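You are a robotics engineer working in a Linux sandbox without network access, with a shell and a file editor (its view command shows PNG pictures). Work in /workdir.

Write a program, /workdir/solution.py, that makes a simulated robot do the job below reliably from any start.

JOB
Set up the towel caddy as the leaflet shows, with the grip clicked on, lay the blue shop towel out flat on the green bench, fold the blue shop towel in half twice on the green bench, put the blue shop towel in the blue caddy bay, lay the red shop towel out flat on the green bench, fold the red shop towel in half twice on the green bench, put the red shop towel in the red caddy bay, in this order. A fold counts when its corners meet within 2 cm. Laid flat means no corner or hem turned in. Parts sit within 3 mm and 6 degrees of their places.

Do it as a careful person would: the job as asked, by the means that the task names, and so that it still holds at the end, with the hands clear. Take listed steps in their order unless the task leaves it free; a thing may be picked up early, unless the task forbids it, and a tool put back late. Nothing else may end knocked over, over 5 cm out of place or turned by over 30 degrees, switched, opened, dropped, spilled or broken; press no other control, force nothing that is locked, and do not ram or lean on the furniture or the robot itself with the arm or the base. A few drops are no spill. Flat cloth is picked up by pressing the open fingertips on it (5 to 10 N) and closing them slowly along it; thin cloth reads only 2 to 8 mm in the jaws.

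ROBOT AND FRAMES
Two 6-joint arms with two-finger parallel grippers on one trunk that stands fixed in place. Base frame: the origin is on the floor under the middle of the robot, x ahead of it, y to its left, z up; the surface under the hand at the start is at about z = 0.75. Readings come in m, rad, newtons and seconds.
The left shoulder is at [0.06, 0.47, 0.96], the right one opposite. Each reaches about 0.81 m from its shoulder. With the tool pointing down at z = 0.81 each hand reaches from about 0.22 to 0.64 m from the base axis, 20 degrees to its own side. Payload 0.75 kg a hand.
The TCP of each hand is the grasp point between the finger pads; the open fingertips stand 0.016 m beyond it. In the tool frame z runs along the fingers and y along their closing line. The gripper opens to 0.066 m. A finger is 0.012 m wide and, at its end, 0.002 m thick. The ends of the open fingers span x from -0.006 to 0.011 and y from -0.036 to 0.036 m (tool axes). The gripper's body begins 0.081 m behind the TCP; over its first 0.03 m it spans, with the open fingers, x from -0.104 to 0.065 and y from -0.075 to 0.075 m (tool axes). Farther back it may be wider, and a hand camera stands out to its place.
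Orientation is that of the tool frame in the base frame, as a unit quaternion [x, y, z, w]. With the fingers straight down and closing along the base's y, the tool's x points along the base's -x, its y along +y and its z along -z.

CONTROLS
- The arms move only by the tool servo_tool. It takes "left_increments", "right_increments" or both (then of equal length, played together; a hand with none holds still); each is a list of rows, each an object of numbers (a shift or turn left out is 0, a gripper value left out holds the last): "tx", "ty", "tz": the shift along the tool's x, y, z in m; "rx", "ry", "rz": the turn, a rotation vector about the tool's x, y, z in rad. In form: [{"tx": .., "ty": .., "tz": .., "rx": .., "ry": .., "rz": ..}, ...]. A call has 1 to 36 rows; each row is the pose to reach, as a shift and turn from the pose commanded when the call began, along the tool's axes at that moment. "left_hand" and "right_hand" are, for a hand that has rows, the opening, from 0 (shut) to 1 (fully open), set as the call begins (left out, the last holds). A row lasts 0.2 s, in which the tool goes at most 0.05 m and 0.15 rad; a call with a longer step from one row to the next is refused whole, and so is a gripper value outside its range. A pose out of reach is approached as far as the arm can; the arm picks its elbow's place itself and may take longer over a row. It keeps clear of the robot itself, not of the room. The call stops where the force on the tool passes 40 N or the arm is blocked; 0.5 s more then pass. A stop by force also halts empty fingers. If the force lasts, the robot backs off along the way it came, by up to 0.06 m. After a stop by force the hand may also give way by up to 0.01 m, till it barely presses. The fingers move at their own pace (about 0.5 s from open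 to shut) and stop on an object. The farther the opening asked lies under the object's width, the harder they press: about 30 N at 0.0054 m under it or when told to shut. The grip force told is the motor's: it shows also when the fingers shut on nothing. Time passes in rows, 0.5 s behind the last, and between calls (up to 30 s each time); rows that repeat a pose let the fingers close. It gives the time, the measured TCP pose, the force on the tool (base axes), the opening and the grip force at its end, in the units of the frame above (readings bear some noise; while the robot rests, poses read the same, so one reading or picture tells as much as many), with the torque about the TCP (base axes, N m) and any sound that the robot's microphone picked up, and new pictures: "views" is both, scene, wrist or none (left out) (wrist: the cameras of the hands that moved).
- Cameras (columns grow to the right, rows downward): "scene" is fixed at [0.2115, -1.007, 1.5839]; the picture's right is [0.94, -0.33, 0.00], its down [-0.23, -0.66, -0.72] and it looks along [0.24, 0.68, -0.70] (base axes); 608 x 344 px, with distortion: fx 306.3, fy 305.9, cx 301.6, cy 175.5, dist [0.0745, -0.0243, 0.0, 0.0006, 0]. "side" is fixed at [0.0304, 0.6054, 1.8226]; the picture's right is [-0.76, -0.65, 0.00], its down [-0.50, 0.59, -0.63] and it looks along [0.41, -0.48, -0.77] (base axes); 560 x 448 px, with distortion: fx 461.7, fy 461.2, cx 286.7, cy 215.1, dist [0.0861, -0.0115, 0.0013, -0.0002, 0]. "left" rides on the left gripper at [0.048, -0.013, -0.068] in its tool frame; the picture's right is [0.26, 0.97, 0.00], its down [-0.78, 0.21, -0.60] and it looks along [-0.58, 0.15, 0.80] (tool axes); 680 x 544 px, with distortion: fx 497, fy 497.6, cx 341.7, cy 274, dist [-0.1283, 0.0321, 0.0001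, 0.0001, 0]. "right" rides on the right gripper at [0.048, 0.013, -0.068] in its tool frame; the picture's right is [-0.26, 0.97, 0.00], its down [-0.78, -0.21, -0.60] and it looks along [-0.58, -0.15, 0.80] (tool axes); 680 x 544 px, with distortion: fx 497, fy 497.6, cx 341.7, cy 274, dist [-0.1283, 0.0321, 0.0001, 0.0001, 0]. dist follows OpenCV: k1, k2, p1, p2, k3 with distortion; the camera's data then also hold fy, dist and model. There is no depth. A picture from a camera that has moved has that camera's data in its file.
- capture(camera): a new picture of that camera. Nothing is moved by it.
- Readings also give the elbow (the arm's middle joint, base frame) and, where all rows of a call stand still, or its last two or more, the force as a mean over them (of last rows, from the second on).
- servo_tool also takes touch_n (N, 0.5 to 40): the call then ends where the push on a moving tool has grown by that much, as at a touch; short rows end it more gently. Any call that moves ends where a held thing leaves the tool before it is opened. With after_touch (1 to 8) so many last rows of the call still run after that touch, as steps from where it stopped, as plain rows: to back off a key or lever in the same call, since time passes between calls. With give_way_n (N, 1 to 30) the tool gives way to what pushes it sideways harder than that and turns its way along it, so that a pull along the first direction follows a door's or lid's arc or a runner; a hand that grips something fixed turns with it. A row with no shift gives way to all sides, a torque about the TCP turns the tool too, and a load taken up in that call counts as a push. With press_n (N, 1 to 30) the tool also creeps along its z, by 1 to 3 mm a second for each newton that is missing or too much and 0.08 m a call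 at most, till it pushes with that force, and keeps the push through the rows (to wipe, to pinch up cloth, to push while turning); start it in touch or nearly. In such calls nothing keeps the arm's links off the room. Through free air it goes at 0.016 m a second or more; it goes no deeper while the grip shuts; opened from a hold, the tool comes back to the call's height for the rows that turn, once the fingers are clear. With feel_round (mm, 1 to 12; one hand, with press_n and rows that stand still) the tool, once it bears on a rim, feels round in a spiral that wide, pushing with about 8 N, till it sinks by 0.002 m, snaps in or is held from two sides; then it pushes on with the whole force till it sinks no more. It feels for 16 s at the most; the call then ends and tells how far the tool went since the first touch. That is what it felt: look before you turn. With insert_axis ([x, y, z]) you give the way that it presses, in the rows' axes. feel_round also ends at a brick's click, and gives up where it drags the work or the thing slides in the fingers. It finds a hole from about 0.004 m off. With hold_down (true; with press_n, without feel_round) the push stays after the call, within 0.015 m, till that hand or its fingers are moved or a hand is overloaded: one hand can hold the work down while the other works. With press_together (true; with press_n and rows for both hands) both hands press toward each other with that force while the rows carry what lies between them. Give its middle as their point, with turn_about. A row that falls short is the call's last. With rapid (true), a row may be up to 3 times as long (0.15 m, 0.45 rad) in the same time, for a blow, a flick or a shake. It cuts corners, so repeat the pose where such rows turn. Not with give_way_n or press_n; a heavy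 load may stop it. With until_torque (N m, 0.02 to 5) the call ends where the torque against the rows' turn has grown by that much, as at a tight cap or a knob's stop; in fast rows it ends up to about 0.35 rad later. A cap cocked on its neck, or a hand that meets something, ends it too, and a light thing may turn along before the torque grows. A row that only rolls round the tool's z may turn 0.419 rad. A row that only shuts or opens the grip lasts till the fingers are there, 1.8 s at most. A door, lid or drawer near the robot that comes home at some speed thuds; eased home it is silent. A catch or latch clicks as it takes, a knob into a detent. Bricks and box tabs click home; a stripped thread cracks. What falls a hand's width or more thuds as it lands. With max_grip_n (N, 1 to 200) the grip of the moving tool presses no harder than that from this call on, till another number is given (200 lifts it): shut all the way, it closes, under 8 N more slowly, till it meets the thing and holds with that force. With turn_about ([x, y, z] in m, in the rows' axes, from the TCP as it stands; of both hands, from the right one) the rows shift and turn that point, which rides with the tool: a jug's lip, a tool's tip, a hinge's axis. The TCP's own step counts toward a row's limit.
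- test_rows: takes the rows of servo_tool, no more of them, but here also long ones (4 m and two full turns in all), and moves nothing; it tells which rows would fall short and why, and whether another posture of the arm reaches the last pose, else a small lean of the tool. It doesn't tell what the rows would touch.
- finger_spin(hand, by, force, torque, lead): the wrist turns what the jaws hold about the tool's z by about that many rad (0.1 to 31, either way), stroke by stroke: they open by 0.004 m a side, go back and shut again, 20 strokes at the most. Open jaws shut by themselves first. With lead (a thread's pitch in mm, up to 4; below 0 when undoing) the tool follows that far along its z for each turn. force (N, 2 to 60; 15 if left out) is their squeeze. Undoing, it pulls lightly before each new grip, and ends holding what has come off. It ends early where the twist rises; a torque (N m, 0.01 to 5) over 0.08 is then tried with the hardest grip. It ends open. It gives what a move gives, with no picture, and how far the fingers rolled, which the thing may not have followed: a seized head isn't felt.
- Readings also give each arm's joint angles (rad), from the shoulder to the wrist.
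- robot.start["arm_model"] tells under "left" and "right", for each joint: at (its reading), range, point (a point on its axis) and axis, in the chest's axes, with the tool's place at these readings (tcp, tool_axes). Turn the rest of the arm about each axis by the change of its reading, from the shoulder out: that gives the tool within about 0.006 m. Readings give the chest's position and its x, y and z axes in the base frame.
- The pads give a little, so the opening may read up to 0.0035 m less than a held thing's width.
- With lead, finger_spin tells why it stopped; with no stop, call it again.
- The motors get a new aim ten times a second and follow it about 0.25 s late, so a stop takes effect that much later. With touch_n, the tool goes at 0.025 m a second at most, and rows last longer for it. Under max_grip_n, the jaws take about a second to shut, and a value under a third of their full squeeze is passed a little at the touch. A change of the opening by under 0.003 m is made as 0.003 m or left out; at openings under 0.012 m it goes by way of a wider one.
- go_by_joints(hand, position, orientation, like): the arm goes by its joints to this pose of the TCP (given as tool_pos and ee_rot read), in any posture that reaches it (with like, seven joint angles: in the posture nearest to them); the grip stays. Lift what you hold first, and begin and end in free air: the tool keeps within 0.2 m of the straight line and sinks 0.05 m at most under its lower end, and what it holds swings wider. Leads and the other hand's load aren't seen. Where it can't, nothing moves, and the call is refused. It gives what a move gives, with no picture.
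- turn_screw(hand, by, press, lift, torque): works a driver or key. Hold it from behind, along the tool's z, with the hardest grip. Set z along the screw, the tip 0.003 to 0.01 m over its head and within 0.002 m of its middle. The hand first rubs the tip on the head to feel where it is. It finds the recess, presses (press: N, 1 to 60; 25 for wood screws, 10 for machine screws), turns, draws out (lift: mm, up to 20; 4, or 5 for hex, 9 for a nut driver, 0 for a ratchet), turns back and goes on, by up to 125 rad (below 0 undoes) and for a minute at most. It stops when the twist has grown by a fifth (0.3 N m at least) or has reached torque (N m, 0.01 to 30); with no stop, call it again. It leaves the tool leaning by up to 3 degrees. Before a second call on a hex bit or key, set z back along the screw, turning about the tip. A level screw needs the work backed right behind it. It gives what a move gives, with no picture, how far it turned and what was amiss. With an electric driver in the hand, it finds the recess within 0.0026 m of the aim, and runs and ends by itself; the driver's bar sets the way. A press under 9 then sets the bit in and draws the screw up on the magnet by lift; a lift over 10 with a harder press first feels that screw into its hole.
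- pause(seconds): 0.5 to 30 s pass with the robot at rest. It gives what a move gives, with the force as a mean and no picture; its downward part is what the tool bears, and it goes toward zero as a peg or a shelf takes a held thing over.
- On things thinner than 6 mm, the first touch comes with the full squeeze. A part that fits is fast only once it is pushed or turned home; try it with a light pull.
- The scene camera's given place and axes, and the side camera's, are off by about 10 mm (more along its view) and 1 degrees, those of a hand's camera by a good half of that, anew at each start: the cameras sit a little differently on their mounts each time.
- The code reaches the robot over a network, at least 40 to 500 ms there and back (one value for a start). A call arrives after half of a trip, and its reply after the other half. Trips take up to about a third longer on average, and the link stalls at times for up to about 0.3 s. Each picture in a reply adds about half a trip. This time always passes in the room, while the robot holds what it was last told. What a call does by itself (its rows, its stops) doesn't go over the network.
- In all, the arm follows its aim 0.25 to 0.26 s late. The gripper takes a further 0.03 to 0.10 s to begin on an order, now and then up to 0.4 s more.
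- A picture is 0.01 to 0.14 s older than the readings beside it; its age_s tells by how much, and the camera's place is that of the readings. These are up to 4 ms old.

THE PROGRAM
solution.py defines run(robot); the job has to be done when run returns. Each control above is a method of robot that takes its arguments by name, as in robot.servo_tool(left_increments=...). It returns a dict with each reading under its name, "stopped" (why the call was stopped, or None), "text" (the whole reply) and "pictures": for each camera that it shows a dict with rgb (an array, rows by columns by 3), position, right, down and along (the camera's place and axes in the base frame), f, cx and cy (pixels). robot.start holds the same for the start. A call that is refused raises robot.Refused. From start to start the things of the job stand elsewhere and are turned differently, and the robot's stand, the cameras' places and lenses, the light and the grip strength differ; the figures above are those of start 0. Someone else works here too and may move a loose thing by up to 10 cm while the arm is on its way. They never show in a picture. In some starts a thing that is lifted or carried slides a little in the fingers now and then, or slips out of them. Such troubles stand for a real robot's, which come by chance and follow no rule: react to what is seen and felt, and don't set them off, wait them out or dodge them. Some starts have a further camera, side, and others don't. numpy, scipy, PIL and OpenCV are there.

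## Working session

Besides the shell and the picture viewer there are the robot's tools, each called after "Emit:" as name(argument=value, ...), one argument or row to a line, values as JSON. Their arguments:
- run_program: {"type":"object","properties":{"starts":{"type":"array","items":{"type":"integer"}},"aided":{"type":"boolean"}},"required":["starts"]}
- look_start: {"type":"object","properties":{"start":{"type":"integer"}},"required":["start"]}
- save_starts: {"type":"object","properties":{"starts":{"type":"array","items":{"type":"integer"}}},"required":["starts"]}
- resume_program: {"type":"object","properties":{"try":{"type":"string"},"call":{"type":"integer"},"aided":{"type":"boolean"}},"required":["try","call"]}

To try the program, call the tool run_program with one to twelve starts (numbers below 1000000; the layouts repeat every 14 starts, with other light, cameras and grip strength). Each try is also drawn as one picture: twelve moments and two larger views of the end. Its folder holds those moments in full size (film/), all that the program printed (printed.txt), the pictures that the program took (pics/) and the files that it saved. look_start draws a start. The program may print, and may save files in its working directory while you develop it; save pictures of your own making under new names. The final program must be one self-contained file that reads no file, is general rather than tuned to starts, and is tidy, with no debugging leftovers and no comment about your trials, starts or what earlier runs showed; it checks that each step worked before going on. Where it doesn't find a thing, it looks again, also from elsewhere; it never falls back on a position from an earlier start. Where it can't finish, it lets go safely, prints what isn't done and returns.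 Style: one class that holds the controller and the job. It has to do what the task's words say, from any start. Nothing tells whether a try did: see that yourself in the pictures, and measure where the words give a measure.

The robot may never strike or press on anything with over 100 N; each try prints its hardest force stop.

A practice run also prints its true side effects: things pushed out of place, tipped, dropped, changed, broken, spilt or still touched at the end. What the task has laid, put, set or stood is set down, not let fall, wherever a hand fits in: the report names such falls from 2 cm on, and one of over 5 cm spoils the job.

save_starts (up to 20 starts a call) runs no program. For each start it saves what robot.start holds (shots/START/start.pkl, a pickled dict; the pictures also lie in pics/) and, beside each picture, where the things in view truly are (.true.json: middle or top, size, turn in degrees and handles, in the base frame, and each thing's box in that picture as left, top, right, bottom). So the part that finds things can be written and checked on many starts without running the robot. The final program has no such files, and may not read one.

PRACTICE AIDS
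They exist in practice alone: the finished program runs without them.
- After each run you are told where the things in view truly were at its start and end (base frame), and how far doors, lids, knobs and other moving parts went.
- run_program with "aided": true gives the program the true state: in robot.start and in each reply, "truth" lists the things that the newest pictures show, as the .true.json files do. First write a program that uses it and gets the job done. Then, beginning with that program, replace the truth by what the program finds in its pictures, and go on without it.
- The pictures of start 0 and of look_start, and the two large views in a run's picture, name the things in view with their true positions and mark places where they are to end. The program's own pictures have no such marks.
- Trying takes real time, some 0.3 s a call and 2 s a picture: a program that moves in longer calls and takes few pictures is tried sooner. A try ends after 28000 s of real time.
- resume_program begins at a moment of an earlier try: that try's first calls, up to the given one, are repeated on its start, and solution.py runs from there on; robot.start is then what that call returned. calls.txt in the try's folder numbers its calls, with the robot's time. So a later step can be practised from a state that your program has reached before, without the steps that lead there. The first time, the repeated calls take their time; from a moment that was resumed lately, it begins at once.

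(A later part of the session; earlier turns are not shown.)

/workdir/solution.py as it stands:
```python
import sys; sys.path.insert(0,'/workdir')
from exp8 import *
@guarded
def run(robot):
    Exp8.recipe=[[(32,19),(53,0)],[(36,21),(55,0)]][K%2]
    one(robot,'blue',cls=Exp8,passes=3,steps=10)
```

View /workdir/v/a.png

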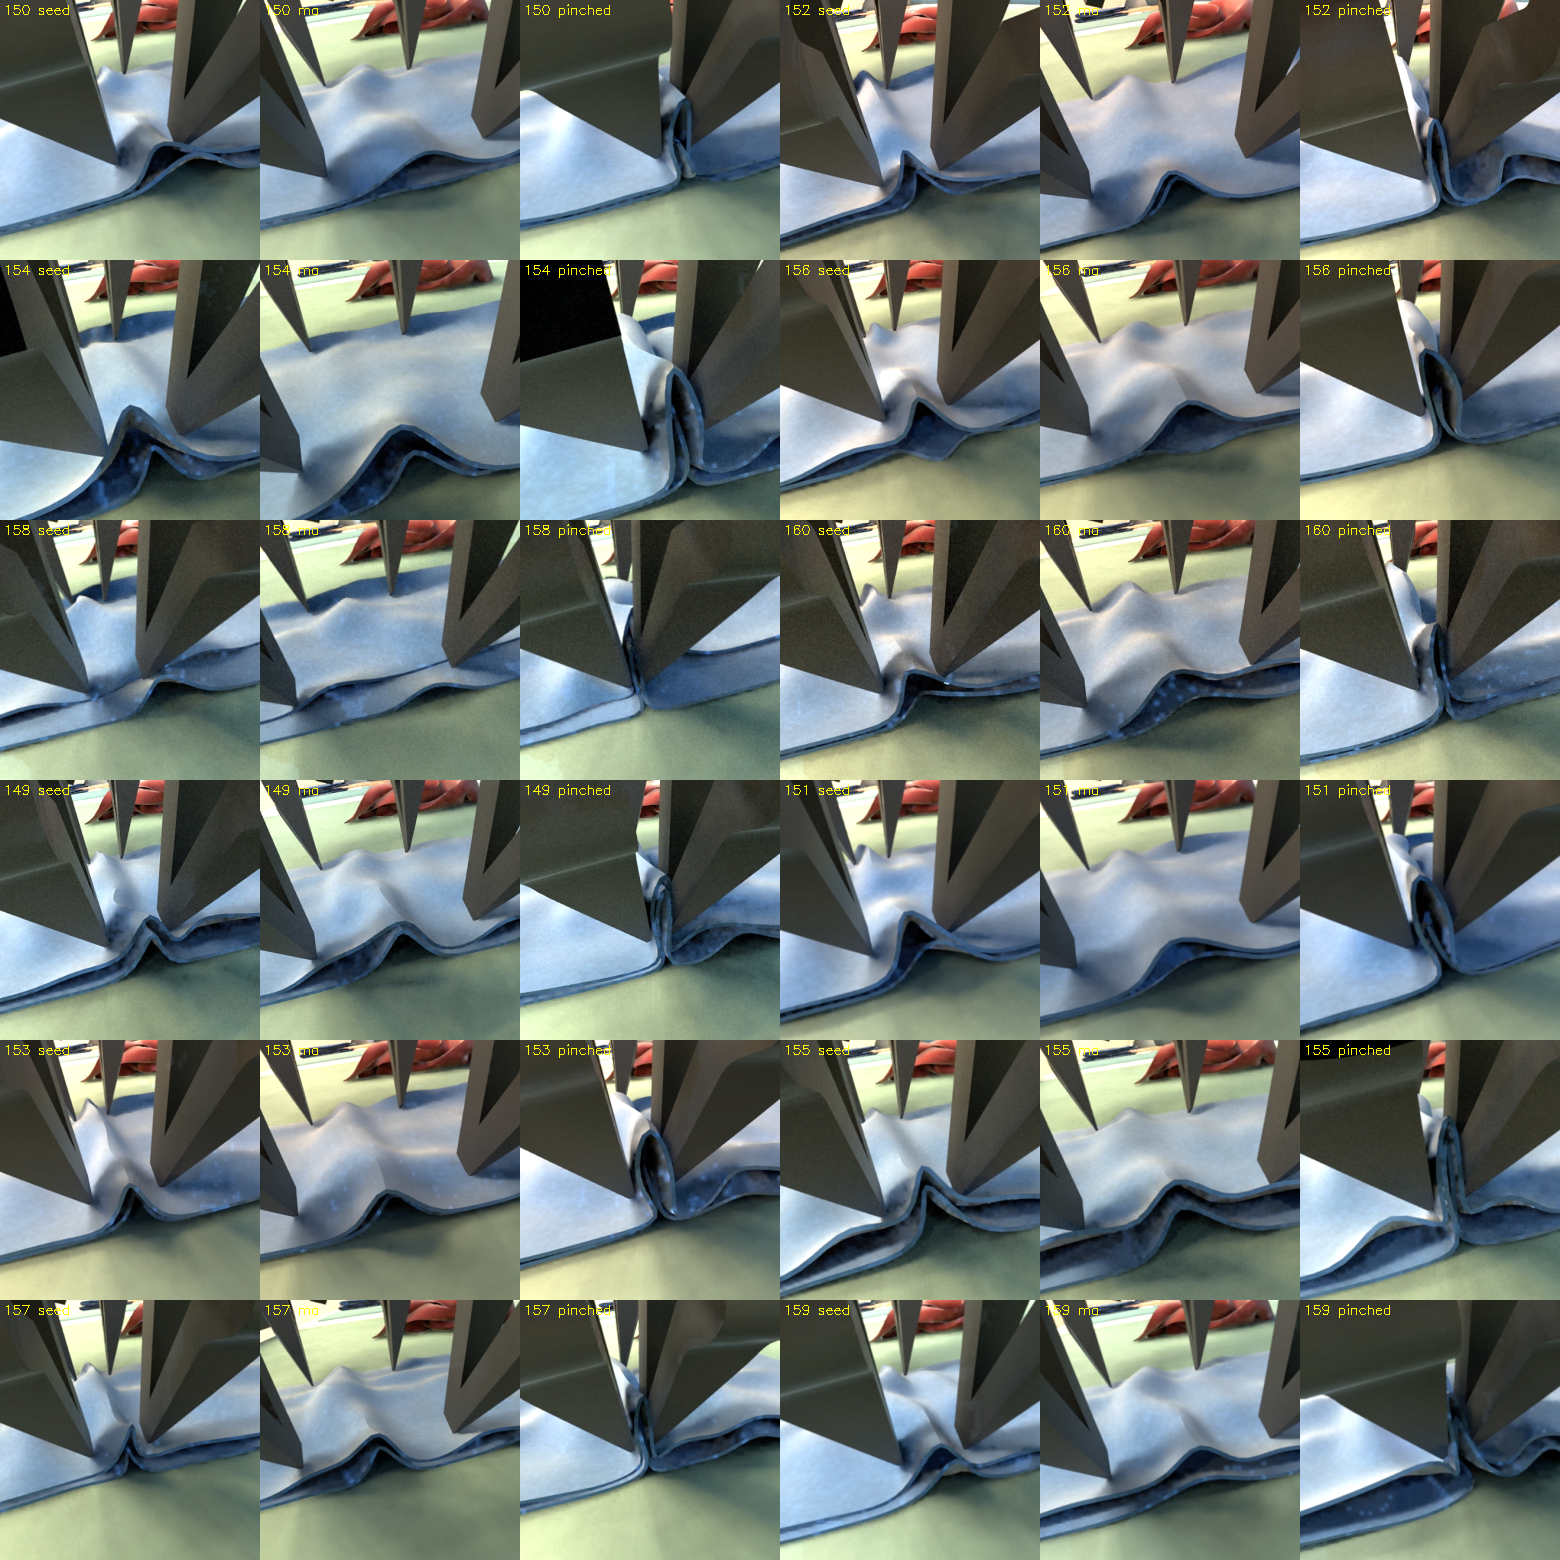

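```bash
cd /workdir && ls && wc -l src/* && cat src/p0_head.py && cat build.py && cat full.py
```

```text
__pycache__
an.py
an2.py
an3.py
an4.py
an5.py
an6.py
an7.py
an8.py
base.py
build.py
cal.pkl
cal2.pkl
dev.py
devrun.py
dry.py
dry2.py
ed.py
exp1.py
exp2.py
exp3.py
exp4.py
exp5.py
exp6.py
exp7.py
exp8.py
fits.pkl
full.py
job.py
lf.sh
lg.sh
mont.py
p7_old.txt
p7_old2.txt
pairs.pkl
pics
pri.pkl
rm.py
runs
seen.pkl
sh.py
shots
so.py
solution.py
src
src_061
ss.py
start0
sv.py
sw.py
t1.py
t10.py
t11.py
t12.py
t13.py
t14.py
t15.py
t16.py
t17.py
t18.py
t19.py
t2.py
t20.py
t21.py
t22.py
t23.py
t24.py
t25.py
t26.py
t27.py
t28.py
t29.py
t3.py
t30.py
t31.py
t32.py
t33.py
t34.py
t35.py
t36.py
t37.py
t38.py
t39.py
t4.py
t40.py
t5.py
t6.py
t7.py
t8.py
t9.py
v
vis.py
wm.py
   188 src/p0_head.py
    82 src/p1_init.py
   184 src/p2_motion.py
   199 src/p3_vision.py
   125 src/p4_calib.py
   306 src/p5_caddy.py
   143 src/p6_towel_vision.py
   565 src/p7_towel.py
  1792 total
"""Sets up the towel caddy, then flattens, folds and stows the two shop towels.

World coordinates are the robot's base frame. The caddy's frame has its origin on the bench
under the caddy's middle, u along the caddy toward the RED bay, v to the left and z up.
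A pose is a pair (position, rotation matrix).
"""
import itertools
from types import SimpleNamespace

import cv2
import numpy as np
from scipy import ndimage
from scipy.optimize import least_squares
from scipy.spatial.transform import Rotation

HANDS = ("left", "right")
UP = np.array([0.0, 0.0, 1.0])
BENCH_Z = 0.75
JAW = 0.066                      # full opening
FINGERTIP = np.array([0.0039, 0.0, 0.0155])
PAD = FINGERTIP - [0, 0, 0.006]  # where a held part pivots

# Arm: the six live joints among the seven readings, and how stiffly their motors hold (N m/rad).
JOINTS = [0, 1, 3, 4, 5, 6]
STIFFNESS = np.array([80.0, 135.0, 200.0, 30.0, 60.0, 12.0])
ROW_TIME, ROW_SHIFT, ROW_TURN, MAX_ROWS = 0.2, 0.049, 0.147, 36

# Where the hands wait, and their views of the caddy for calibration: the TCP's offset from the
# caddy's middle (m), then yaw, pitch and roll (degrees).
PARKED = {"left": (0.27, 0.40, 1.05), "right": (0.27, -0.45, 1.08)}
CADDY_VIEWS = {
    "right": [(0.04, -0.08, 0.21, 85, 12, 10), (0.01, -0.08, 0.22, 70, -5, 35), (-0.09, 0.12, 0.25, 70, -40, -35),
              (-0.18, 0.04, 0.19, 5, 35, 10), (-0.09, 0.23, 0.20, -30, 30, -35), (-0.01, 0.14, 0.19, -55, 0, -35),
              (0.06, -0.03, 0.34, -110, -40, -25), (-0.14, -0.01, 0.24, -105, -35, 40)],
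    "left": [(0.03, 0.48, 0.22, -120, 40, 35), (-0.10, 0.46, 0.38, -125, 10, 50), (-0.15, 0.33, 0.29, -120, -25, 40),
             (-0.01, 0.39, 0.19, -60, 40, -50), (-0.13, 0.27, 0.27, 0, -35, -50), (-0.13, 0.38, 0.24, 0, -10, -50)]}

# How far the joints' zeros, the camera's place and turn and the shoulder's place and tilt may be off.
CALIBRATION_SPREAD = [0.015] * 3 + [0.06, 0.04, 0.04] + [0.01] * 3 + [0.015] * 3 + [0.005, 0.005, 0.002] + [0.006] * 2

# The caddy, in its own frame.
CADDY_U, CADDY_V, RIM, FLOOR = 0.206, 0.101, 0.045, 0.006
LABELS = {"red": 0.094, "blue": -0.100}
SPARE_SLOT = (0.190, 0.0, FLOOR)

# Looks at the caddy: the place (u, v), the camera's distance and the hand's yaw and pitch (degrees).
SURVEYS = [[(0.10, 0, 0.30, 0, -5), (-0.04, 0, 0.30, 0, -50), (-0.10, 0, 0.28, 0, -28)],
           [(0.08, 0, 0.33, 90, -20), (-0.08, 0, 0.33, 90, -20), (0, 0, 0.33, -80, -20), (0.16, 0, 0.25, 0, -15)],
           [(0, 0, 0.36, 0, -30), (-0.1, 0.2, 0.33, 0, -25), (0.12, 0.2, 0.33, 0, -10), (-0.1, -0.17, 0.3, 0, -25),
            (0.1, -0.17, 0.3, 0, -10)]]
STANDING = [0.01, 0.01, 0.0002, 0.002, 0.002, 0.1]      # how far a standing part may be from a guess

# The parts, in the leaflet's order. Each is a plate across the caddy with its origin in the middle of
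# its foot: half of its outline (v, z), its thickness and how its edges are rounded. hold is the height
# of the fingertips on it and entry its height over the seat where it first meets the caddy. It goes in
# leaning toward +u or -u, so that one edge catches while it slides in from beside its place.
CLIP = dict(outline=[(0.025, 0), (0.025, 0.040)], thick=0.015, rounded=0.0005, hold=0.029, by_ends=True,
            entry=0.030, notch=0.008, feel=2, push=8)
DIVIDER = SimpleNamespace(
    name="divider", colour="brown", outline=[(0.094, 0), (0.094, 0.039), (0.045, 0.060), (0.030, 0.060), (0.030, 0.072)],
    thick=0.008, rounded=0.0, hold=0.050, by_ends=False, pitch=0.0, seat=(0, 0, FLOOR), pause=0.05, entry=0.039,
    notch=0.0, lean=0.26, beside=-0.0025, feel=4, push=4, view=(0.0, 0, 0.27, 0, 5))
GRIP = SimpleNamespace(
    name="grip", colour="grey", outline=[(0.042, 0), (0.042, 0.026)], thick=0.020, rounded=0.003, hold=0.010,
    by_ends=False, pitch=0.0, seat=(0, 0, 0.066), pause=0.0, entry=0.012, notch=0.0, lean=-0.26, beside=-0.003,
    feel=4, push=28, view=(0.02, 0, 0.27, 0, 5))
PARTS = [DIVIDER, GRIP,
         SimpleNamespace(name="red clip", colour="red", pitch=0.1, seat=(0.203, 0, 0.015), pause=-0.17, lean=-0.26,
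                         beside=-0.003, view=(0.15, 0, 0.22, 0, 0), **CLIP),
         SimpleNamespace(name="blue clip", colour="blue", pitch=-0.3, seat=(-0.203, 0, 0.015), pause=0.0, lean=0.26,
                         beside=0.003, view=(-0.15, 0, 0.22, 170, 0), **CLIP)]

# The towels: their side, and the middle of the place where they are laid out and folded.
SIDE = 0.276
WORK = np.array([0.405, -0.015, BENCH_Z])
TOWEL_PLACES = [(0.40, 0.25), WORK[:2], (0.62, 0.05), (0.62, 0.38), (0.28, 0.42), (0.40, -0.38)]
TOWEL_VIEWS = [("right", (0.3, -0.45)), ("left", (0.3, 0.45)), ("left", (-0.5, 0.0))]
INSET = 0.011                    # from a towel's side to the hand on its hem
CURL = 0.008                     # how far a flat corner may seem to fall short

# Ways of held cloth, along the direction in which it is laid. A hem: its run from the middle of the work
# place and its height. A towel that hangs from its middle, for each fold: run and height as shares of the
# hanging length. LEANS is how far the fingers trail there, so that both halves land alike.
LIFT = [(-0.075, 0.22), (-0.135, 0.31), (-0.17, 0.30)]
LAY = [(-0.17, 0.27), (-0.12, 0.25), (-0.06, 0.22), (0.0, 0.16), (0.055, 0.085), (0.095, 0.035), (0.135, 0.006)]
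DRAPES = [[(0.0, 1.2), (0.16, 1.06), (0.56, 0.97), (0.97, 0.85), (1.33, 0.63), (1.69, 0.33), (1.97, 0.06)],
          [(0.0, 1.27), (0.19, 1.12), (0.67, 1.01), (1.25, 0.87), (1.63, 0.65), (1.97, 0.35), (2.2, 0.07)]]
LEANS = np.array([0.8, 0.8, 0.8, 0.7, 0.5, 0.25, 0.1])
TUNE = SimpleNamespace(bites=(0.040, 0.066), insets=(0.020, 0.020), way=1, lean=1.0, shift=0.0,
                       scoop=0.054, tilt=0.05, force=4, release=0.6, steps=14, passes=3, redo=False, until=3,
                       edge=0.005, inset=0.011, flip=1, over=0.005, slack=0.0005)

# Where a folded towel waits beside the caddy (v), the way of its spine from there over the caddy's side
# into the bay (v, z), and the looks at the bays.
STAGE = 0.225
STOW = [(0.185, 0.03), (0.15, 0.058), (0.10, 0.064), (0.06, 0.058), (0.025, 0.042), (-0.003, 0.024), (-0.026, 0.013)]
BAY_VIEWS = {colour: [(u, 0, 0.33, 90, -35), (u, 0, 0.33, -135, -35)] for colour, u in LABELS.items()}


class JobError(Exception):
    """A step could not be finished."""


def turn(vector):
    """Rotation matrix of a rotation vector."""
    return cv2.Rodrigues(np.asarray(vector, float))[0]


def turn_of(matrix):
    """Rotation vector of a rotation matrix."""
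    return Rotation.from_matrix(matrix).as_rotvec()


def unit(vector):
    vector = np.asarray(vector, float)
    return vector / (np.linalg.norm(vector, axis=-1, keepdims=True) + 1e-12)


def wrap(angle):
    return (angle + np.pi) % (2 * np.pi) - np.pi


def heading(angle):
    return np.array([np.cos(angle), np.sin(angle), 0.0])


def bearing(vector):
    return float(np.arctan2(vector[1], vector[0]))


def at(point, height):
    """The point above the bench at this height."""
    return np.array([point[0], point[1], BENCH_Z + height])


def hand_down(yaw, pitch=0.0, roll=0.0):
    """Fingers down, the camera looking toward yaw; pitch leans them ahead, roll to the left."""
    return turn([0, 0, yaw]) @ turn([0, -pitch, 0]) @ turn([roll, 0, 0]) @ np.diag([-1.0, 1.0, -1.0])


def fingertips_at(point, rotation):
    """The tool's pose that puts the fingertips at the point."""
    return np.asarray(point, float) - rotation @ FINGERTIP, rotation


def fingertips_of(pose):
    return pose[0] + pose[1] @ FINGERTIP


def fingertips_over(point, rotation, height=0.0):
    """The tool's pose with the fingertips over the point and their lowest corner at this height."""
    return fingertips_at(at(point, height + 0.005 * abs(rotation[2, 0])), rotation)


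def body_of(pose):
    """The corners of a box round the gripper's body."""
    return pose[0] + np.array(list(itertools.product((-0.105, 0.07), (-0.075, 0.075), (-0.081, -0.14)))) @ pose[1].T


def placed(u=0.0, v=0.0, z=0.0):
    return np.array([u, v, z], float), np.eye(3)


def raised(pose, height):
    return pose[0] + height * UP, pose[1]


def compose(a, b):
    return a[0] + a[1] @ b[0], a[1] @ b[1]


def invert(a):
    return -a[1].T @ a[0], a[1].T


def blend(a, b, share):
    return a[0] + share * (b[0] - a[0]), turn(share * turn_of(b[1] @ a[1].T)) @ a[1]


def nudge(pose, step):
    """The pose shifted and turned in place by a six-vector in the outer frame."""
    return pose[0] + step[:3], turn(step[3:]) @ pose[1]


def gap(a, b):
    """The six-vector that nudges pose a into pose b."""
    return np.r_[b[0] - a[0], turn_of(b[1] @ a[1].T)]

import glob,sys
src=''.join(open(f).read() for f in sorted(glob.glob('/workdir/src/p*.py')))
open('/workdir/job.py','w').write(src)
if len(sys.argv)>1: open('/workdir/solution.py','w').write(src)
from devrun import *
K=int(os.getcwd().split('start')[-1]) if 'start' in os.getcwd() else 0
def full(robot,assemble=True,colours=('blue','red'),cls=Dev):
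    s=cls(Counting(robot)); s.has_side='side' in robot.start['pictures']; s.robot.truth=robot.start.get('truth')
    s.log('TUNE',vars(TUNE)); s.calibrate(); s.save('cal')
    if assemble:
        try: s.set_up_caddy()
        except JobError as e: s.log('ASSEMBLY FAILED',e)
    for c in colours:
        try: s.put_away(c); s.log('DONE',c)
        except JobError as e:
            s.log('TOWEL FAILED',c,e)
            for h in HANDS: s.park(h)
            if c=='blue': break
    for h in HANDS: s.park(h)
```

```bash
cd /workdir && sed -n 1,420p src/p7_towel.py
```

```text
    # -------------------------------------------------------------- handling a towel

    def can_work(self, hand, pose):
        """Whether the hand can be at this pose near the bench, clear of the room and of the robot's body."""
        return self.clear_of_room(pose) and body_of(pose)[:, 0].min() > 0.165 and self.posture(hand, pose) is not None

    def holds_cloth(self, hand):
        return 0.0009 < self.width(hand) < 0.02

    def half_span(self, hands):
        """Half the distance between the fingertips of these hands."""
        tips = [fingertips_of(self.pose(hand)) for hand in hands]
        return np.linalg.norm(tips[0] - tips[-1]) / 2

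    def approach(self, towel, poses, opening):
        """Brings the hands over their poses, by way of a look. Tells whether the towel is still as it was."""
        middle = np.mean([pose[0] for pose in poses.values()], 0)
        for hand in HANDS:
            if hand not in poses:
                self.park(hand)
        for hand, pose in poses.items():
            self.jump(hand, (pose[0] + 0.08 * UP + 0.02 * unit(pose[0] - middle), pose[1]))
        self.move({hand: raised(pose, 0.07) for hand, pose in poses.items()}, grip=dict.fromkeys(poses, opening))
        return all(self.unmoved(towel, self.look(hand), fingertips_of(pose)) for hand, pose in poses.items())

    def touch_down(self, poses, force):
        """Lowers the fingertips onto the cloth at the poses and presses them on it."""
        self.move({hand: raised(pose, 0.025) for hand, pose in poses.items()})
        push = np.outer([0, 0, 0, 0.4, 0.8, 1], -force * UP)
        self.follow({hand: [raised(pose, z) for z in (0.016, 0.007, 0.002, 0, 0, 0)] for hand, pose in poses.items()},
                    forces=dict.fromkeys(poses, push))

    def let_go(self, hands, opening=0.45):
        """Opens the hands by stages and lifts them off the cloth."""
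        self.follow({hand: [self.arms[hand].goal] * 3 for hand in hands}, grip=dict.fromkeys(hands, opening))
        self.follow({hand: [raised(self.arms[hand].goal, z) for z in (0.005, 0.01)] for hand in hands})
        self.move({hand: [self.arms[hand].goal[0] + z * UP for z in (0.005, 0.08)] for hand in hands}, speed=0.1,
                  grip=dict.fromkeys(hands, 1.0))

    def slide_towel(self, towel, point, goal, angle):
        """Slides the towel under two fingertips so that it turns by the angle and its point comes to the goal.

        Returns it as it then lies.
        """
        depth = ndimage.distance_transform_edt(towel.inner)
        deep = towel.points[depth > 0.6 * depth.max()]
        middle = at(deep[np.argmin(np.linalg.norm(deep - towel.centre, axis=1))], 0)
        axis = bearing(np.linalg.eigh(np.cov(towel.points[towel.inner][:, :2].T))[1][:, 1])
        end, options = goal + turn(angle * UP) @ (middle - point), []

        def least_leaning(hand, yaw, share):
            poses = (fingertips_over(middle + share * (end - middle), hand_down(yaw + share * angle, pitch), 0.002)
                     for pitch in (0, 0.12, -0.12, 0.24, -0.24, 0.36, -0.36))
            return next((pose for pose in poses if self.can_work(hand, pose) and self.can_work(hand, raised(pose, 0.1))), None)

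        for hand, yaw in itertools.product(HANDS, axis + np.arange(8) * np.pi / 4):
            path = list(itertools.takewhile(bool, (least_leaning(hand, yaw, k / 12) for k in range(13))))
            rolls = np.array([self.posture(hand, pose)[5] for pose in path])
            path = path[:min([len(path), *(np.flatnonzero(np.abs(np.diff(rolls)) > 1) + 1)])]
            if len(path) > 1:
                awkward = 0.9 * np.cos(yaw - axis) ** 2 + 0.1 * np.abs(rolls).max() + 10 * max(1 + pose[1][2, 2] for pose in path)
                options.append((len(path) - awkward, hand, path))
        if not options:
            return towel
        _, hand, path = max(options, key=lambda option: option[0])
        if self.approach(towel, {hand: path[0]}, 1.0):
            self.move({hand: raised(path[0], 0.03)})
            for level in (0.018, 0.012, 0.006, 0.0):
                self.follow({hand: [raised(path[0], level)] * 2}, forces={hand: -2 * UP})
                height = self.pose(hand)[0][2] - path[0][0][2]
                if height > level + 0.001:
                    break
            self.log("slide", hand, len(path), np.degrees(angle), level, height)
            self.move({hand: [raised(pose, max(level, height - 0.001)) for pose in path]}, speed=0.1, rest=1,
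                      forces={hand: -3 * UP})
            self.move({hand: self.pose(hand)[0] + 0.09 * UP})
            self.laid = turn(angle * (len(path) - 1) / 12 * UP) @ self.laid
        return self.find_towel(towel.colour, fingertips_of(self.pose(hand)))

    @staticmethod
    def grip_pose(grip, inside=0.0, height=0.0, tilt=0.0):
        """The tool's pose with its fingertips this far inward of the grip's point; tilt points them inward."""
        rotation = turn(tilt * np.cross(grip.inward, UP)) @ hand_down(bearing(grip.along), grip.pitch)
        return fingertips_over(grip.point + inside * grip.inward, rotation, grip.point[2] - BENCH_Z + height)

    def plan_grips(self, spots, least=0.0, sweep=0.0):
        """Grips at spots, given for each hand as a point, the way the hand faces and the way into the cloth.

        Each hand leans as little as it may. None if the hands cannot be there together.
        """
        choices = [[grip for pitch in np.arange(least, 0.76, 0.05)
                    for grip in [SimpleNamespace(point=point, along=along, inward=inward, pitch=pitch)]
                    if all(self.can_work(hand, self.grip_pose(grip, *off)) for off in itertools.product({0, -sweep}, (0, 0.09)))]
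                   for hand, (point, along, inward) in spots.items()]
        ways = np.array([heading(angle) for angle in np.arange(0, np.pi, 0.2)]).T
        for grips in sorted(itertools.product(*choices), key=lambda grips: sum(grip.pitch ** 2 for grip in grips)):
            spans = [body_of(self.grip_pose(grip)) @ ways for grip in grips]
            if len(grips) == 1 or (spans[0].min(0) - spans[1].max(0)).max() > 0.005:
                return dict(zip(spots, grips))
        return None

    def plan_tow(self, routes):
        """The poses of shut fingertips that press on the cloth along routes of points, as far as they can go."""
        def spot(hand, point, swivel):
            shoulder = self.arms[hand].points[1]
            along = heading(bearing(point - shoulder) - np.sign(shoulder[1]) * swivel)
            return point + 0.005 * along, along, np.cross(UP, along)

        best = []
        for swivels in itertools.product((0.4, 0.0, 0.8), repeat=len(routes)):
            plans = (self.plan_grips({hand: spot(hand, *stop) for hand, *stop in zip(routes, stops, swivels)}, 0.25)
                     for stops in zip(*routes.values()) if min(stop[0] for stop in stops) > 0.26)
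            best = max(best, list(itertools.takewhile(bool, plans)), key=len)
            if len(best) == min(map(len, routes.values())):
                break
        return {hand: [self.grip_pose(plan[hand]) for plan in best] for hand in routes} if len(best) > 1 else None

    def tow(self, towel, paths):
        """Draws the cloth along the bench under the fingertips; that leaves no crease. Returns the towel as it then lies."""
        poses, place = {hand: path[0] for hand, path in paths.items()}, towel.centre
        if self.approach(towel, poses, 0.0):
            self.touch_down(poses, 5)
            self.move({hand: path[1:] for hand, path in paths.items()}, speed=0.1, rest=1, forces=dict.fromkeys(paths, -5 * UP))
            self.log("towed", [(gap(path[-1], self.pose(hand))[:3] * 1000, fingertips_of(path[-1]) * 1000) for hand, path in paths.items()])
            self.move({hand: self.pose(hand)[0] + 0.09 * UP for hand in paths})
            ends = np.mean([path[-1][0] for path in paths.values()], 0)
            place = ends + 0.08 * unit(towel.centre - ends)
        self.hold(list(paths), grip=dict.fromkeys(paths, 1.0))
        return self.find_towel(towel.colour, place)

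    def pinch(self, towel, grips, bite, plies=1):
        """Pinches up so many plies at each grip. Tells whether every hand holds them and no more."""
        poses, hands = {hand: self.grip_pose(grip) for hand, grip in grips.items()}, list(grips)
        if not self.approach(towel, poses, bite / JAW):
            return False
        self.touch_down(poses, 7)
        if self.hold(hands, 2, grip=dict.fromkeys(hands, 0.0), max_grip_n=30):
            self.hold(hands, 2, grip=dict.fromkeys(hands, 0.0))
        thickest = 0.003 + 0.002 * plies
        jammed = [hand for hand in hands if self.width(hand) > thickest]
        if jammed and bite > 0.035:
            self.log("jammed", [self.width(hand) for hand in grips])
            self.hold(jammed, 2, grip=dict.fromkeys(jammed, 0.4))
            self.hold(jammed, 2, grip=dict.fromkeys(jammed, 0.0))
        self.log("pinched", [(gap(poses[hand], self.pose(hand))[:3] * 1000, self.width(hand), grips[hand].pitch) for hand in grips])
        return all(self.holds_cloth(hand) and (self.width(hand) < thickest or plies > 1) for hand in hands)

    def sweep(self, grips, widths, tilt, force):
        """Takes the pressed fingers through these widths: the inner one stands still at the grip's point,
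        and the outer one sweeps over the cloth."""
        def poses(width):
            return {hand: self.grip_pose(grip, -width / 2, -width / 2 * np.sin(tilt), tilt)
                    for hand, grip in grips.items()}

        self.touch_down(poses(widths[0]), force)
        for width in widths[1:]:
            self.follow({hand: [pose] for hand, pose in poses(width).items()}, forces=dict.fromkeys(grips, -force * UP),
                        grip=dict.fromkeys(grips, width / JAW * (width > 0.011)), max_grip_n=30)
        self.hold(list(grips), 2)
        self.log("swept", [(gap(poses(widths[-1])[hand], self.pose(hand))[:3] * 1000, self.width(hand)) for hand in grips])

    def carry(self, routes, speed):
        """Moves held cloth; after a stop it goes on to the routes' ends. Tells whether every hand still holds it."""
        if self.move(routes, speed):
            self.move({hand: route[-1] for hand, route in routes.items()}, speed)
        return all(map(self.holds_cloth, routes))

    def choose_hem(self, towel, boldness=0.0, favoured=0):
        """The two corners that most likely end one hem, the left hand's first, and whether that hem is to be
        the far one (1) or the near one (-1), of which one may be favoured. None if there are no such corners."""
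        options = []
        for first, second in itertools.permutations(self.corners_of(towel)[:7], 2):
            side = self.side_of(towel, first.index, second.index)
            if 0.11 < side.span < SIDE + 0.015 and side.length < 1.1 * SIDE and max(first.doubt, second.doubt) < 3.3:
                way = 1 if side.outward[0] > -0.3 else -1
                doubt = (first.doubt + second.doubt + side.blur / 5 + 15 * side.bulge.max() - 33 * side.bulge.min()
                         - (0.3 * way + 2 * favoured) * side.outward[0] - 1.5 * side.span + boldness * self.chance.normal())
                options.append((doubt, (first, second)[::-way], way))
        options.sort(key=lambda option: option[0])
        self.log("pairs", [(o[0], o[1][0].point[:2], o[1][1].point[:2]) for o in options[:3]])
        return options[0][1:] if options else None

    @staticmethod
    def spot_on_hem(corner, other, side):
        """Where fingers close across the hem just inside a corner: the point, the way along the hem and the way
        into the cloth. side tells which of the corner's legs leads to the other corner.

        A corner that is folded under the rest shows that hem as its other leg.
        """
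        chord = bearing(other.point - corner.point)
        if corner.covered[side] > 0.015:
            along = corner.legs[-side]
            inward = -side * np.cross(UP, along)
            return corner.point + TUNE.edge * along + 0.009 * inward, along, inward
        along = heading(chord + np.clip(wrap(bearing(corner.legs[side]) - chord), -0.6, 0.6))
        point = corner.point + TUNE.inset * along
        along = heading(bearing(along) + np.clip(wrap(chord - bearing(along)), -0.35, 0.35))
        inward = side * np.cross(UP, along)
        return point + 0.012 * inward, along, inward

    def grips_on_hem(self, corners, way):
        """Grips at both ends of a hem, or None."""
        return self.plan_grips({hand: self.spot_on_hem(corner, other, side) for hand, corner, other, side
                                in zip(HANDS, corners, corners[::-1], (-way, way))}, 0.2)

    def stretch(self, towel, corners, way):
        """Tows the corners apart till their hem lies straight between the arms.

        Returns the towel as it then lies and the hem's ends; those are None if the corners did not come along.
        """
        ends = [at((0.39 + 0.1 * way, WORK[1] + side * 0.127), 0) for side in (1, -1)]
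        paths = self.plan_tow({hand: np.linspace(corner.point + 0.009 * corner.inward, end, 6)
                               for hand, corner, end in zip(HANDS, corners, ends)})
        if not paths:
            return self.slide_towel(towel, towel.centre, WORK, 0.0), None
        towel = self.tow(towel, paths)
        tips = [int(np.argmax(towel.outline @ (0.6 * way, side, 0) - 0.5 * np.linalg.norm(towel.outline - end, axis=1)))
                for side, end in zip((1, -1), ends)]
        misses = np.linalg.norm(towel.outline[tips] - ends, axis=1)
        self.log("stretched", len(paths["left"]), misses * 1000, towel.outline[tips] * 1000)
        return towel, self.corners_of(towel, tips) if misses.max() < 0.05 else None

    def tease(self, towel, corners):
        """Draws out the first of these corners that a hand can reach. Returns the towel as it then lies."""
        for corner in corners:
            route = corner.point + np.outer([0.009, -0.02, -0.05], corner.inward)
            ahead = np.linalg.norm(towel.points - corner.point + 0.04 * corner.inward, axis=2) < 0.025
            if towel.ground[ahead].mean() > 0.85 and route[0][0] > 0.26:
                for hand in HANDS[::1 if corner.point[1] > WORK[1] else -1]:
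                    paths = self.plan_tow({hand: route})
                    if paths:
                        return self.tow(towel, paths)
        return towel

    def lay_out(self, grips, way):
        """Lifts the held hem till the towel hangs, draws it taut and lays it down away from the robot (way 1)
        or toward it (-1)."""
        def route(stops, half):
            pitch = 0.2 + 7 * max(0.0, 0.1 - half) * (len(grips) - 1)
            return {hand: [fingertips_over((x, WORK[1] + side * half),
                                           turn([0, -far * (way < 0), 0]) @ hand_down(-side * np.pi / 2, pitch + 0.5 * far),
                                           height)
                           for run, height in stops for x in [WORK[0] + way * run]
                           for far in [np.clip(x - 0.35, 0, 1) * (0.3 + 7 * height)]]
                    for hand in grips for side in [1 if hand == "left" else -1]}

        widest = (SIDE / 2 - TUNE.inset - 0.001) * (len(grips) - 1)
        half = min(self.half_span(grips), widest)
        start = {hand: self.pose(hand) for hand in grips}
        if not self.carry({hand: [raised(pose, 0.07)] for hand, pose in start.items()}, 0.1):
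            self.log("lost early", [self.width(hand) for hand in grips])
            self.move({hand: raised(pose, 0.006) for hand, pose in start.items()}, 0.1)
            return
        self.carry(route(LIFT[:1], half), 0.2)
        while half < widest and half - self.half_span(grips) < 0.004:
            half = min(half + 0.006, widest)
            self.follow({hand: stops * 2 for hand, stops in route(LIFT[:1], half).items()})
            self.log("taut", half * 1000, self.half_span(grips) * 1000)
        half = min(half, self.half_span(grips) + 0.003)
        self.carry(route(LIFT[1:], half), 0.2)
        self.log("hanging", half * 1000, [self.width(hand) for hand in grips])
        self.hold(list(grips), 3)
        self.carry(route(LAY, half), 0.15)
        self.laid = way * heading(0.0)

    def grip_in_caddy(self, towel):
        """A grip in the middle of a towel that lies in or on the caddy, away from the walls. None if it lies clear."""
        u, v, _ = np.moveaxis(np.abs((towel.points - self.caddy[0]) @ self.caddy[1]), 2, 0)
        beyond = np.maximum(u - CADDY_U, v - CADDY_V)
        if (towel.inner & (beyond < -0.01)).sum() < 2500:
            return None
        free = (beyond < -0.035) & (u > 0.08) | (beyond > 0.03)
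        k = np.unravel_index(np.argmax(ndimage.distance_transform_edt(towel.inner) * free), free.shape)
        along, inward, _ = self.caddy[1].T
        return self.plan_grips({"right": (at(towel.points[k], (FLOOR + 0.002) * (beyond[k] < 0)), along, inward)})

    def offer_hem(self, towel, boldness):
        """Moves the towel till both hands can take one of its hems.

        Returns it as it then lies, the grips (None if it came to none) and the way in which to lay it.
        """
        def turn_for(left, right):
            return wrap(-np.pi / 2 - bearing(right.point - left.point))

        way = 0
        if np.linalg.norm(towel.centre - WORK) > 0.15:
            corners, way = self.choose_hem(towel) or (None, 0)
            towel = self.tease(towel, self.corners_of(towel)[:1])
            towel = self.slide_towel(towel, towel.centre, WORK - [0.015, 0, 0], way and np.clip(turn_for(*corners), -1.15, 1.15))
        for _ in range(3):
            corners, way = self.choose_hem(towel, boldness, way) or (None, 0)
            if not corners:
                break
            grips = self.grips_on_hem(corners, way)
            if grips:
                return towel, grips, way
            if towel.area > 0.04:
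                towel, corners = self.stretch(towel, corners, way)
                return towel, corners and self.grips_on_hem(corners, way), way
            middle = (corners[0].point + corners[1].point) / 2
            towel = self.slide_towel(towel, middle, WORK + [0.045 * way - 0.03, 0, 0], turn_for(*corners))
        return self.tease(towel, self.chance.permutation(self.corners_of(towel)[:3])), None, 0

    def spread(self, towel, boldness):
        """Takes the towel by a hem and lays it out, or does what makes that possible. Returns it as it then lies.

        boldness is how far chance may overrule the choice of the hem.
        """
        grips, way, plies = self.grip_in_caddy(towel), 1, 8
        if not grips:
            (towel, grips, way), plies = self.offer_hem(towel, boldness), 1
        if not grips:
            return towel
        place = towel.centre
        if self.pinch(towel, grips, 0.032, plies):
            self.lay_out(grips, way)
            place = WORK
        self.let_go(list(grips))
        return self.find_towel(towel.colour, place)

    def square_of(self, towel, width):
        """The towel's corners, from the far right one anticlockwise with a side of this width as the far one,
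        and the turn that would square it to the robot."""
        quad = self.quad_of(towel)
        sides = np.roll(quad.corners, -1, 0) - quad.corners
        angles = [wrap(np.pi / 2 - bearing(sides[k] - sides[k - 2])) for k in range(4)]
        far = min(range(4), key=lambda k: abs(angles[k]) + 9 * (abs(quad.sides[k] - width) > 0.06))
        return np.roll(quad.corners, -far, 0), angles[far]

    def smooth(self, towel, far):
        """Strokes the two near or far corners of the spread towel outward. Returns it as it then lies."""
        far_right, far_left, near_left, near_right = self.square_of(towel, SIDE)[0]
        pair, spots = (far_left, far_right) if far else (near_left, near_right), {}
        for hand, corner, other in zip(HANDS, pair, pair[::-1]):
            along = unit(other - corner)
            across = unit(towel.centre - corner - (towel.centre - corner) @ along * along)
            inward, along = np.cos(0.6) * across + np.sin(0.6) * along, np.cos(0.6) * along - np.sin(0.6) * across
            spots[hand] = (corner + 0.003 * along + 0.048 * inward, along, inward)
        grips = self.plan_grips(spots, 0.35 if far else 0.1, JAW / 2)
        self.log("smooth", grips and [grip.pitch for grip in grips.values()])
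        if grips and self.approach(towel, {hand: self.grip_pose(grip) for hand, grip in grips.items()}, 0.0):
            self.sweep(grips, np.linspace(0.004, 0.064, 6), -0.015, 3)
            self.move({hand: self.pose(hand)[0] + 0.08 * UP for hand in HANDS}, speed=0.15)
        return self.find_towel(towel.colour, towel.centre)

    def skew_of(self, towel):
        """How far the spread towel's far hem lies to the left of its near one."""
        squared = towel.points[towel.inner] @ turn(self.square_of(towel, SIDE)[1] * UP).T
        return 12 * np.cov(squared[:, :2].T)[0, 1] / SIDE

    def shear(self, towel, change):
        """Draws the ends of a diagonal apart till the skew has changed by so much. Returns the towel as it then lies."""
        far_right, far_left, near_left, near_right = self.square_of(towel, SIDE)[0]
        ends = (far_left, near_right) if change > 0 else (near_left, far_right)
        ways = dict(zip(HANDS, np.outer([1, -1], unit(ends[0] - ends[1]))))
        paths = self.plan_tow({hand: end - np.outer([0.034, 0.022], ways[hand]) for hand, end in zip(HANDS, ends)})
        if not paths:
            return self.slide_towel(towel, towel.centre, WORK, 0.0)
        poses = {hand: path[0] for hand, path in paths.items()}
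        if self.approach(towel, poses, 0.0):
            self.touch_down(poses, 5)
            start = self.half_span(HANDS)
            for pull in np.arange(0.003, 0.018, 0.0015):
                self.follow({hand: [nudge(pose, np.r_[pull * ways[hand], 0, 0, 0])] for hand, pose in poses.items()},
                            forces=dict.fromkeys(HANDS, -5 * UP))
                if self.half_span(HANDS) - start > abs(change) / 8 ** 0.5 + TUNE.slack:
                    break
            self.log("sheared", change * 1000, pull * 1000, (self.half_span(HANDS) - start) * 1000)
            self.move({hand: self.pose(hand)[0] + 0.08 * UP for hand in HANDS}, speed=0.15)
        return self.find_towel(towel.colour, towel.centre)

    def neaten(self, towel):
        """Smooths the spread towel's corners and pulls it square. Returns it as it then lies.

        Cloth springs back part of the way, so the squaring is overdone a little.
        """
        wished = -TUNE.over * np.sign(self.skew_of(towel))
        self.log("skew", self.skew_of(towel) * 1000)
        for far in (False, True):
            towel = self.smooth(towel, far)
        for _ in range(2):
            quad = self.quad_of(towel)
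            if quad.curls.max() > CURL:
                towel = self.smooth(towel, quad.corners[quad.curls.argmax()][0] > towel.centre[0])
        for _ in range(2):
            change = wished - self.skew_of(towel)
            self.log("skew", self.skew_of(towel) * 1000)
            if self.folds_of(towel) == 0 and abs(change) > 0.003:
                towel = self.shear(towel, change)
        self.log("skew", self.skew_of(towel) * 1000)
        return towel

    def fold(self, towel, folds):
        """Folds the towel in half, or first slides it to where that can be done. Returns it as it then lies.

        Both hands pinch up its middle, so that the halves hang side by side, and draw them down onto the bench.
        """
        (far_right, far_left, near_left, near_right), angle = self.square_of(towel, SIDE / (folds + 1))
        way, spots = TUNE.way if folds else -np.sign(self.laid[0]), []
        if folds and self.laid @ heading(-angle) < 0:
            return self.slide_towel(towel, towel.centre, WORK, wrap(angle + np.pi))
        for side, far, near in ((-1, far_left, near_left), (1, far_right, near_right)):
            ahead = unit(far - near)
            inward = side * np.cross(UP, ahead)
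            spot = (far + near) / 2 + 0.03 * inward
            before, behind, beside = (self.span_of(towel, spot, axis) for axis in (ahead, -ahead, -inward))
            creased = -way * (2 * TUNE.shift if folds else np.clip(SIDE - before - behind, 0, 0.008))
            spots.append(spot + (before - behind + creased) / 2 * ahead + (TUNE.insets[folds] - beside) * inward)
            self.log("spans", before * 1000, behind * 1000, beside * 1000, spots[-1] * 1000)
        left, right = spots
        wide = int(TUNE.bites[folds] > 0.05)
        along = unit(right - left)
        ahead = np.cross(UP, along)
        grips = self.plan_grips({"left": (left, along, ahead), "right": (right, -along, ahead)}, 0.35)
        if not grips or abs(angle) > 0.4:
            return self.slide_towel(towel, towel.centre, WORK, angle)
        middle, length, place = (left + right) / 2, SIDE / 2 - 0.014 * (wide + 1), towel.centre
        square, start = turn((-np.pi / 2 - bearing(along)) * UP), 0.395 - way * 0.115
        stops = []
```

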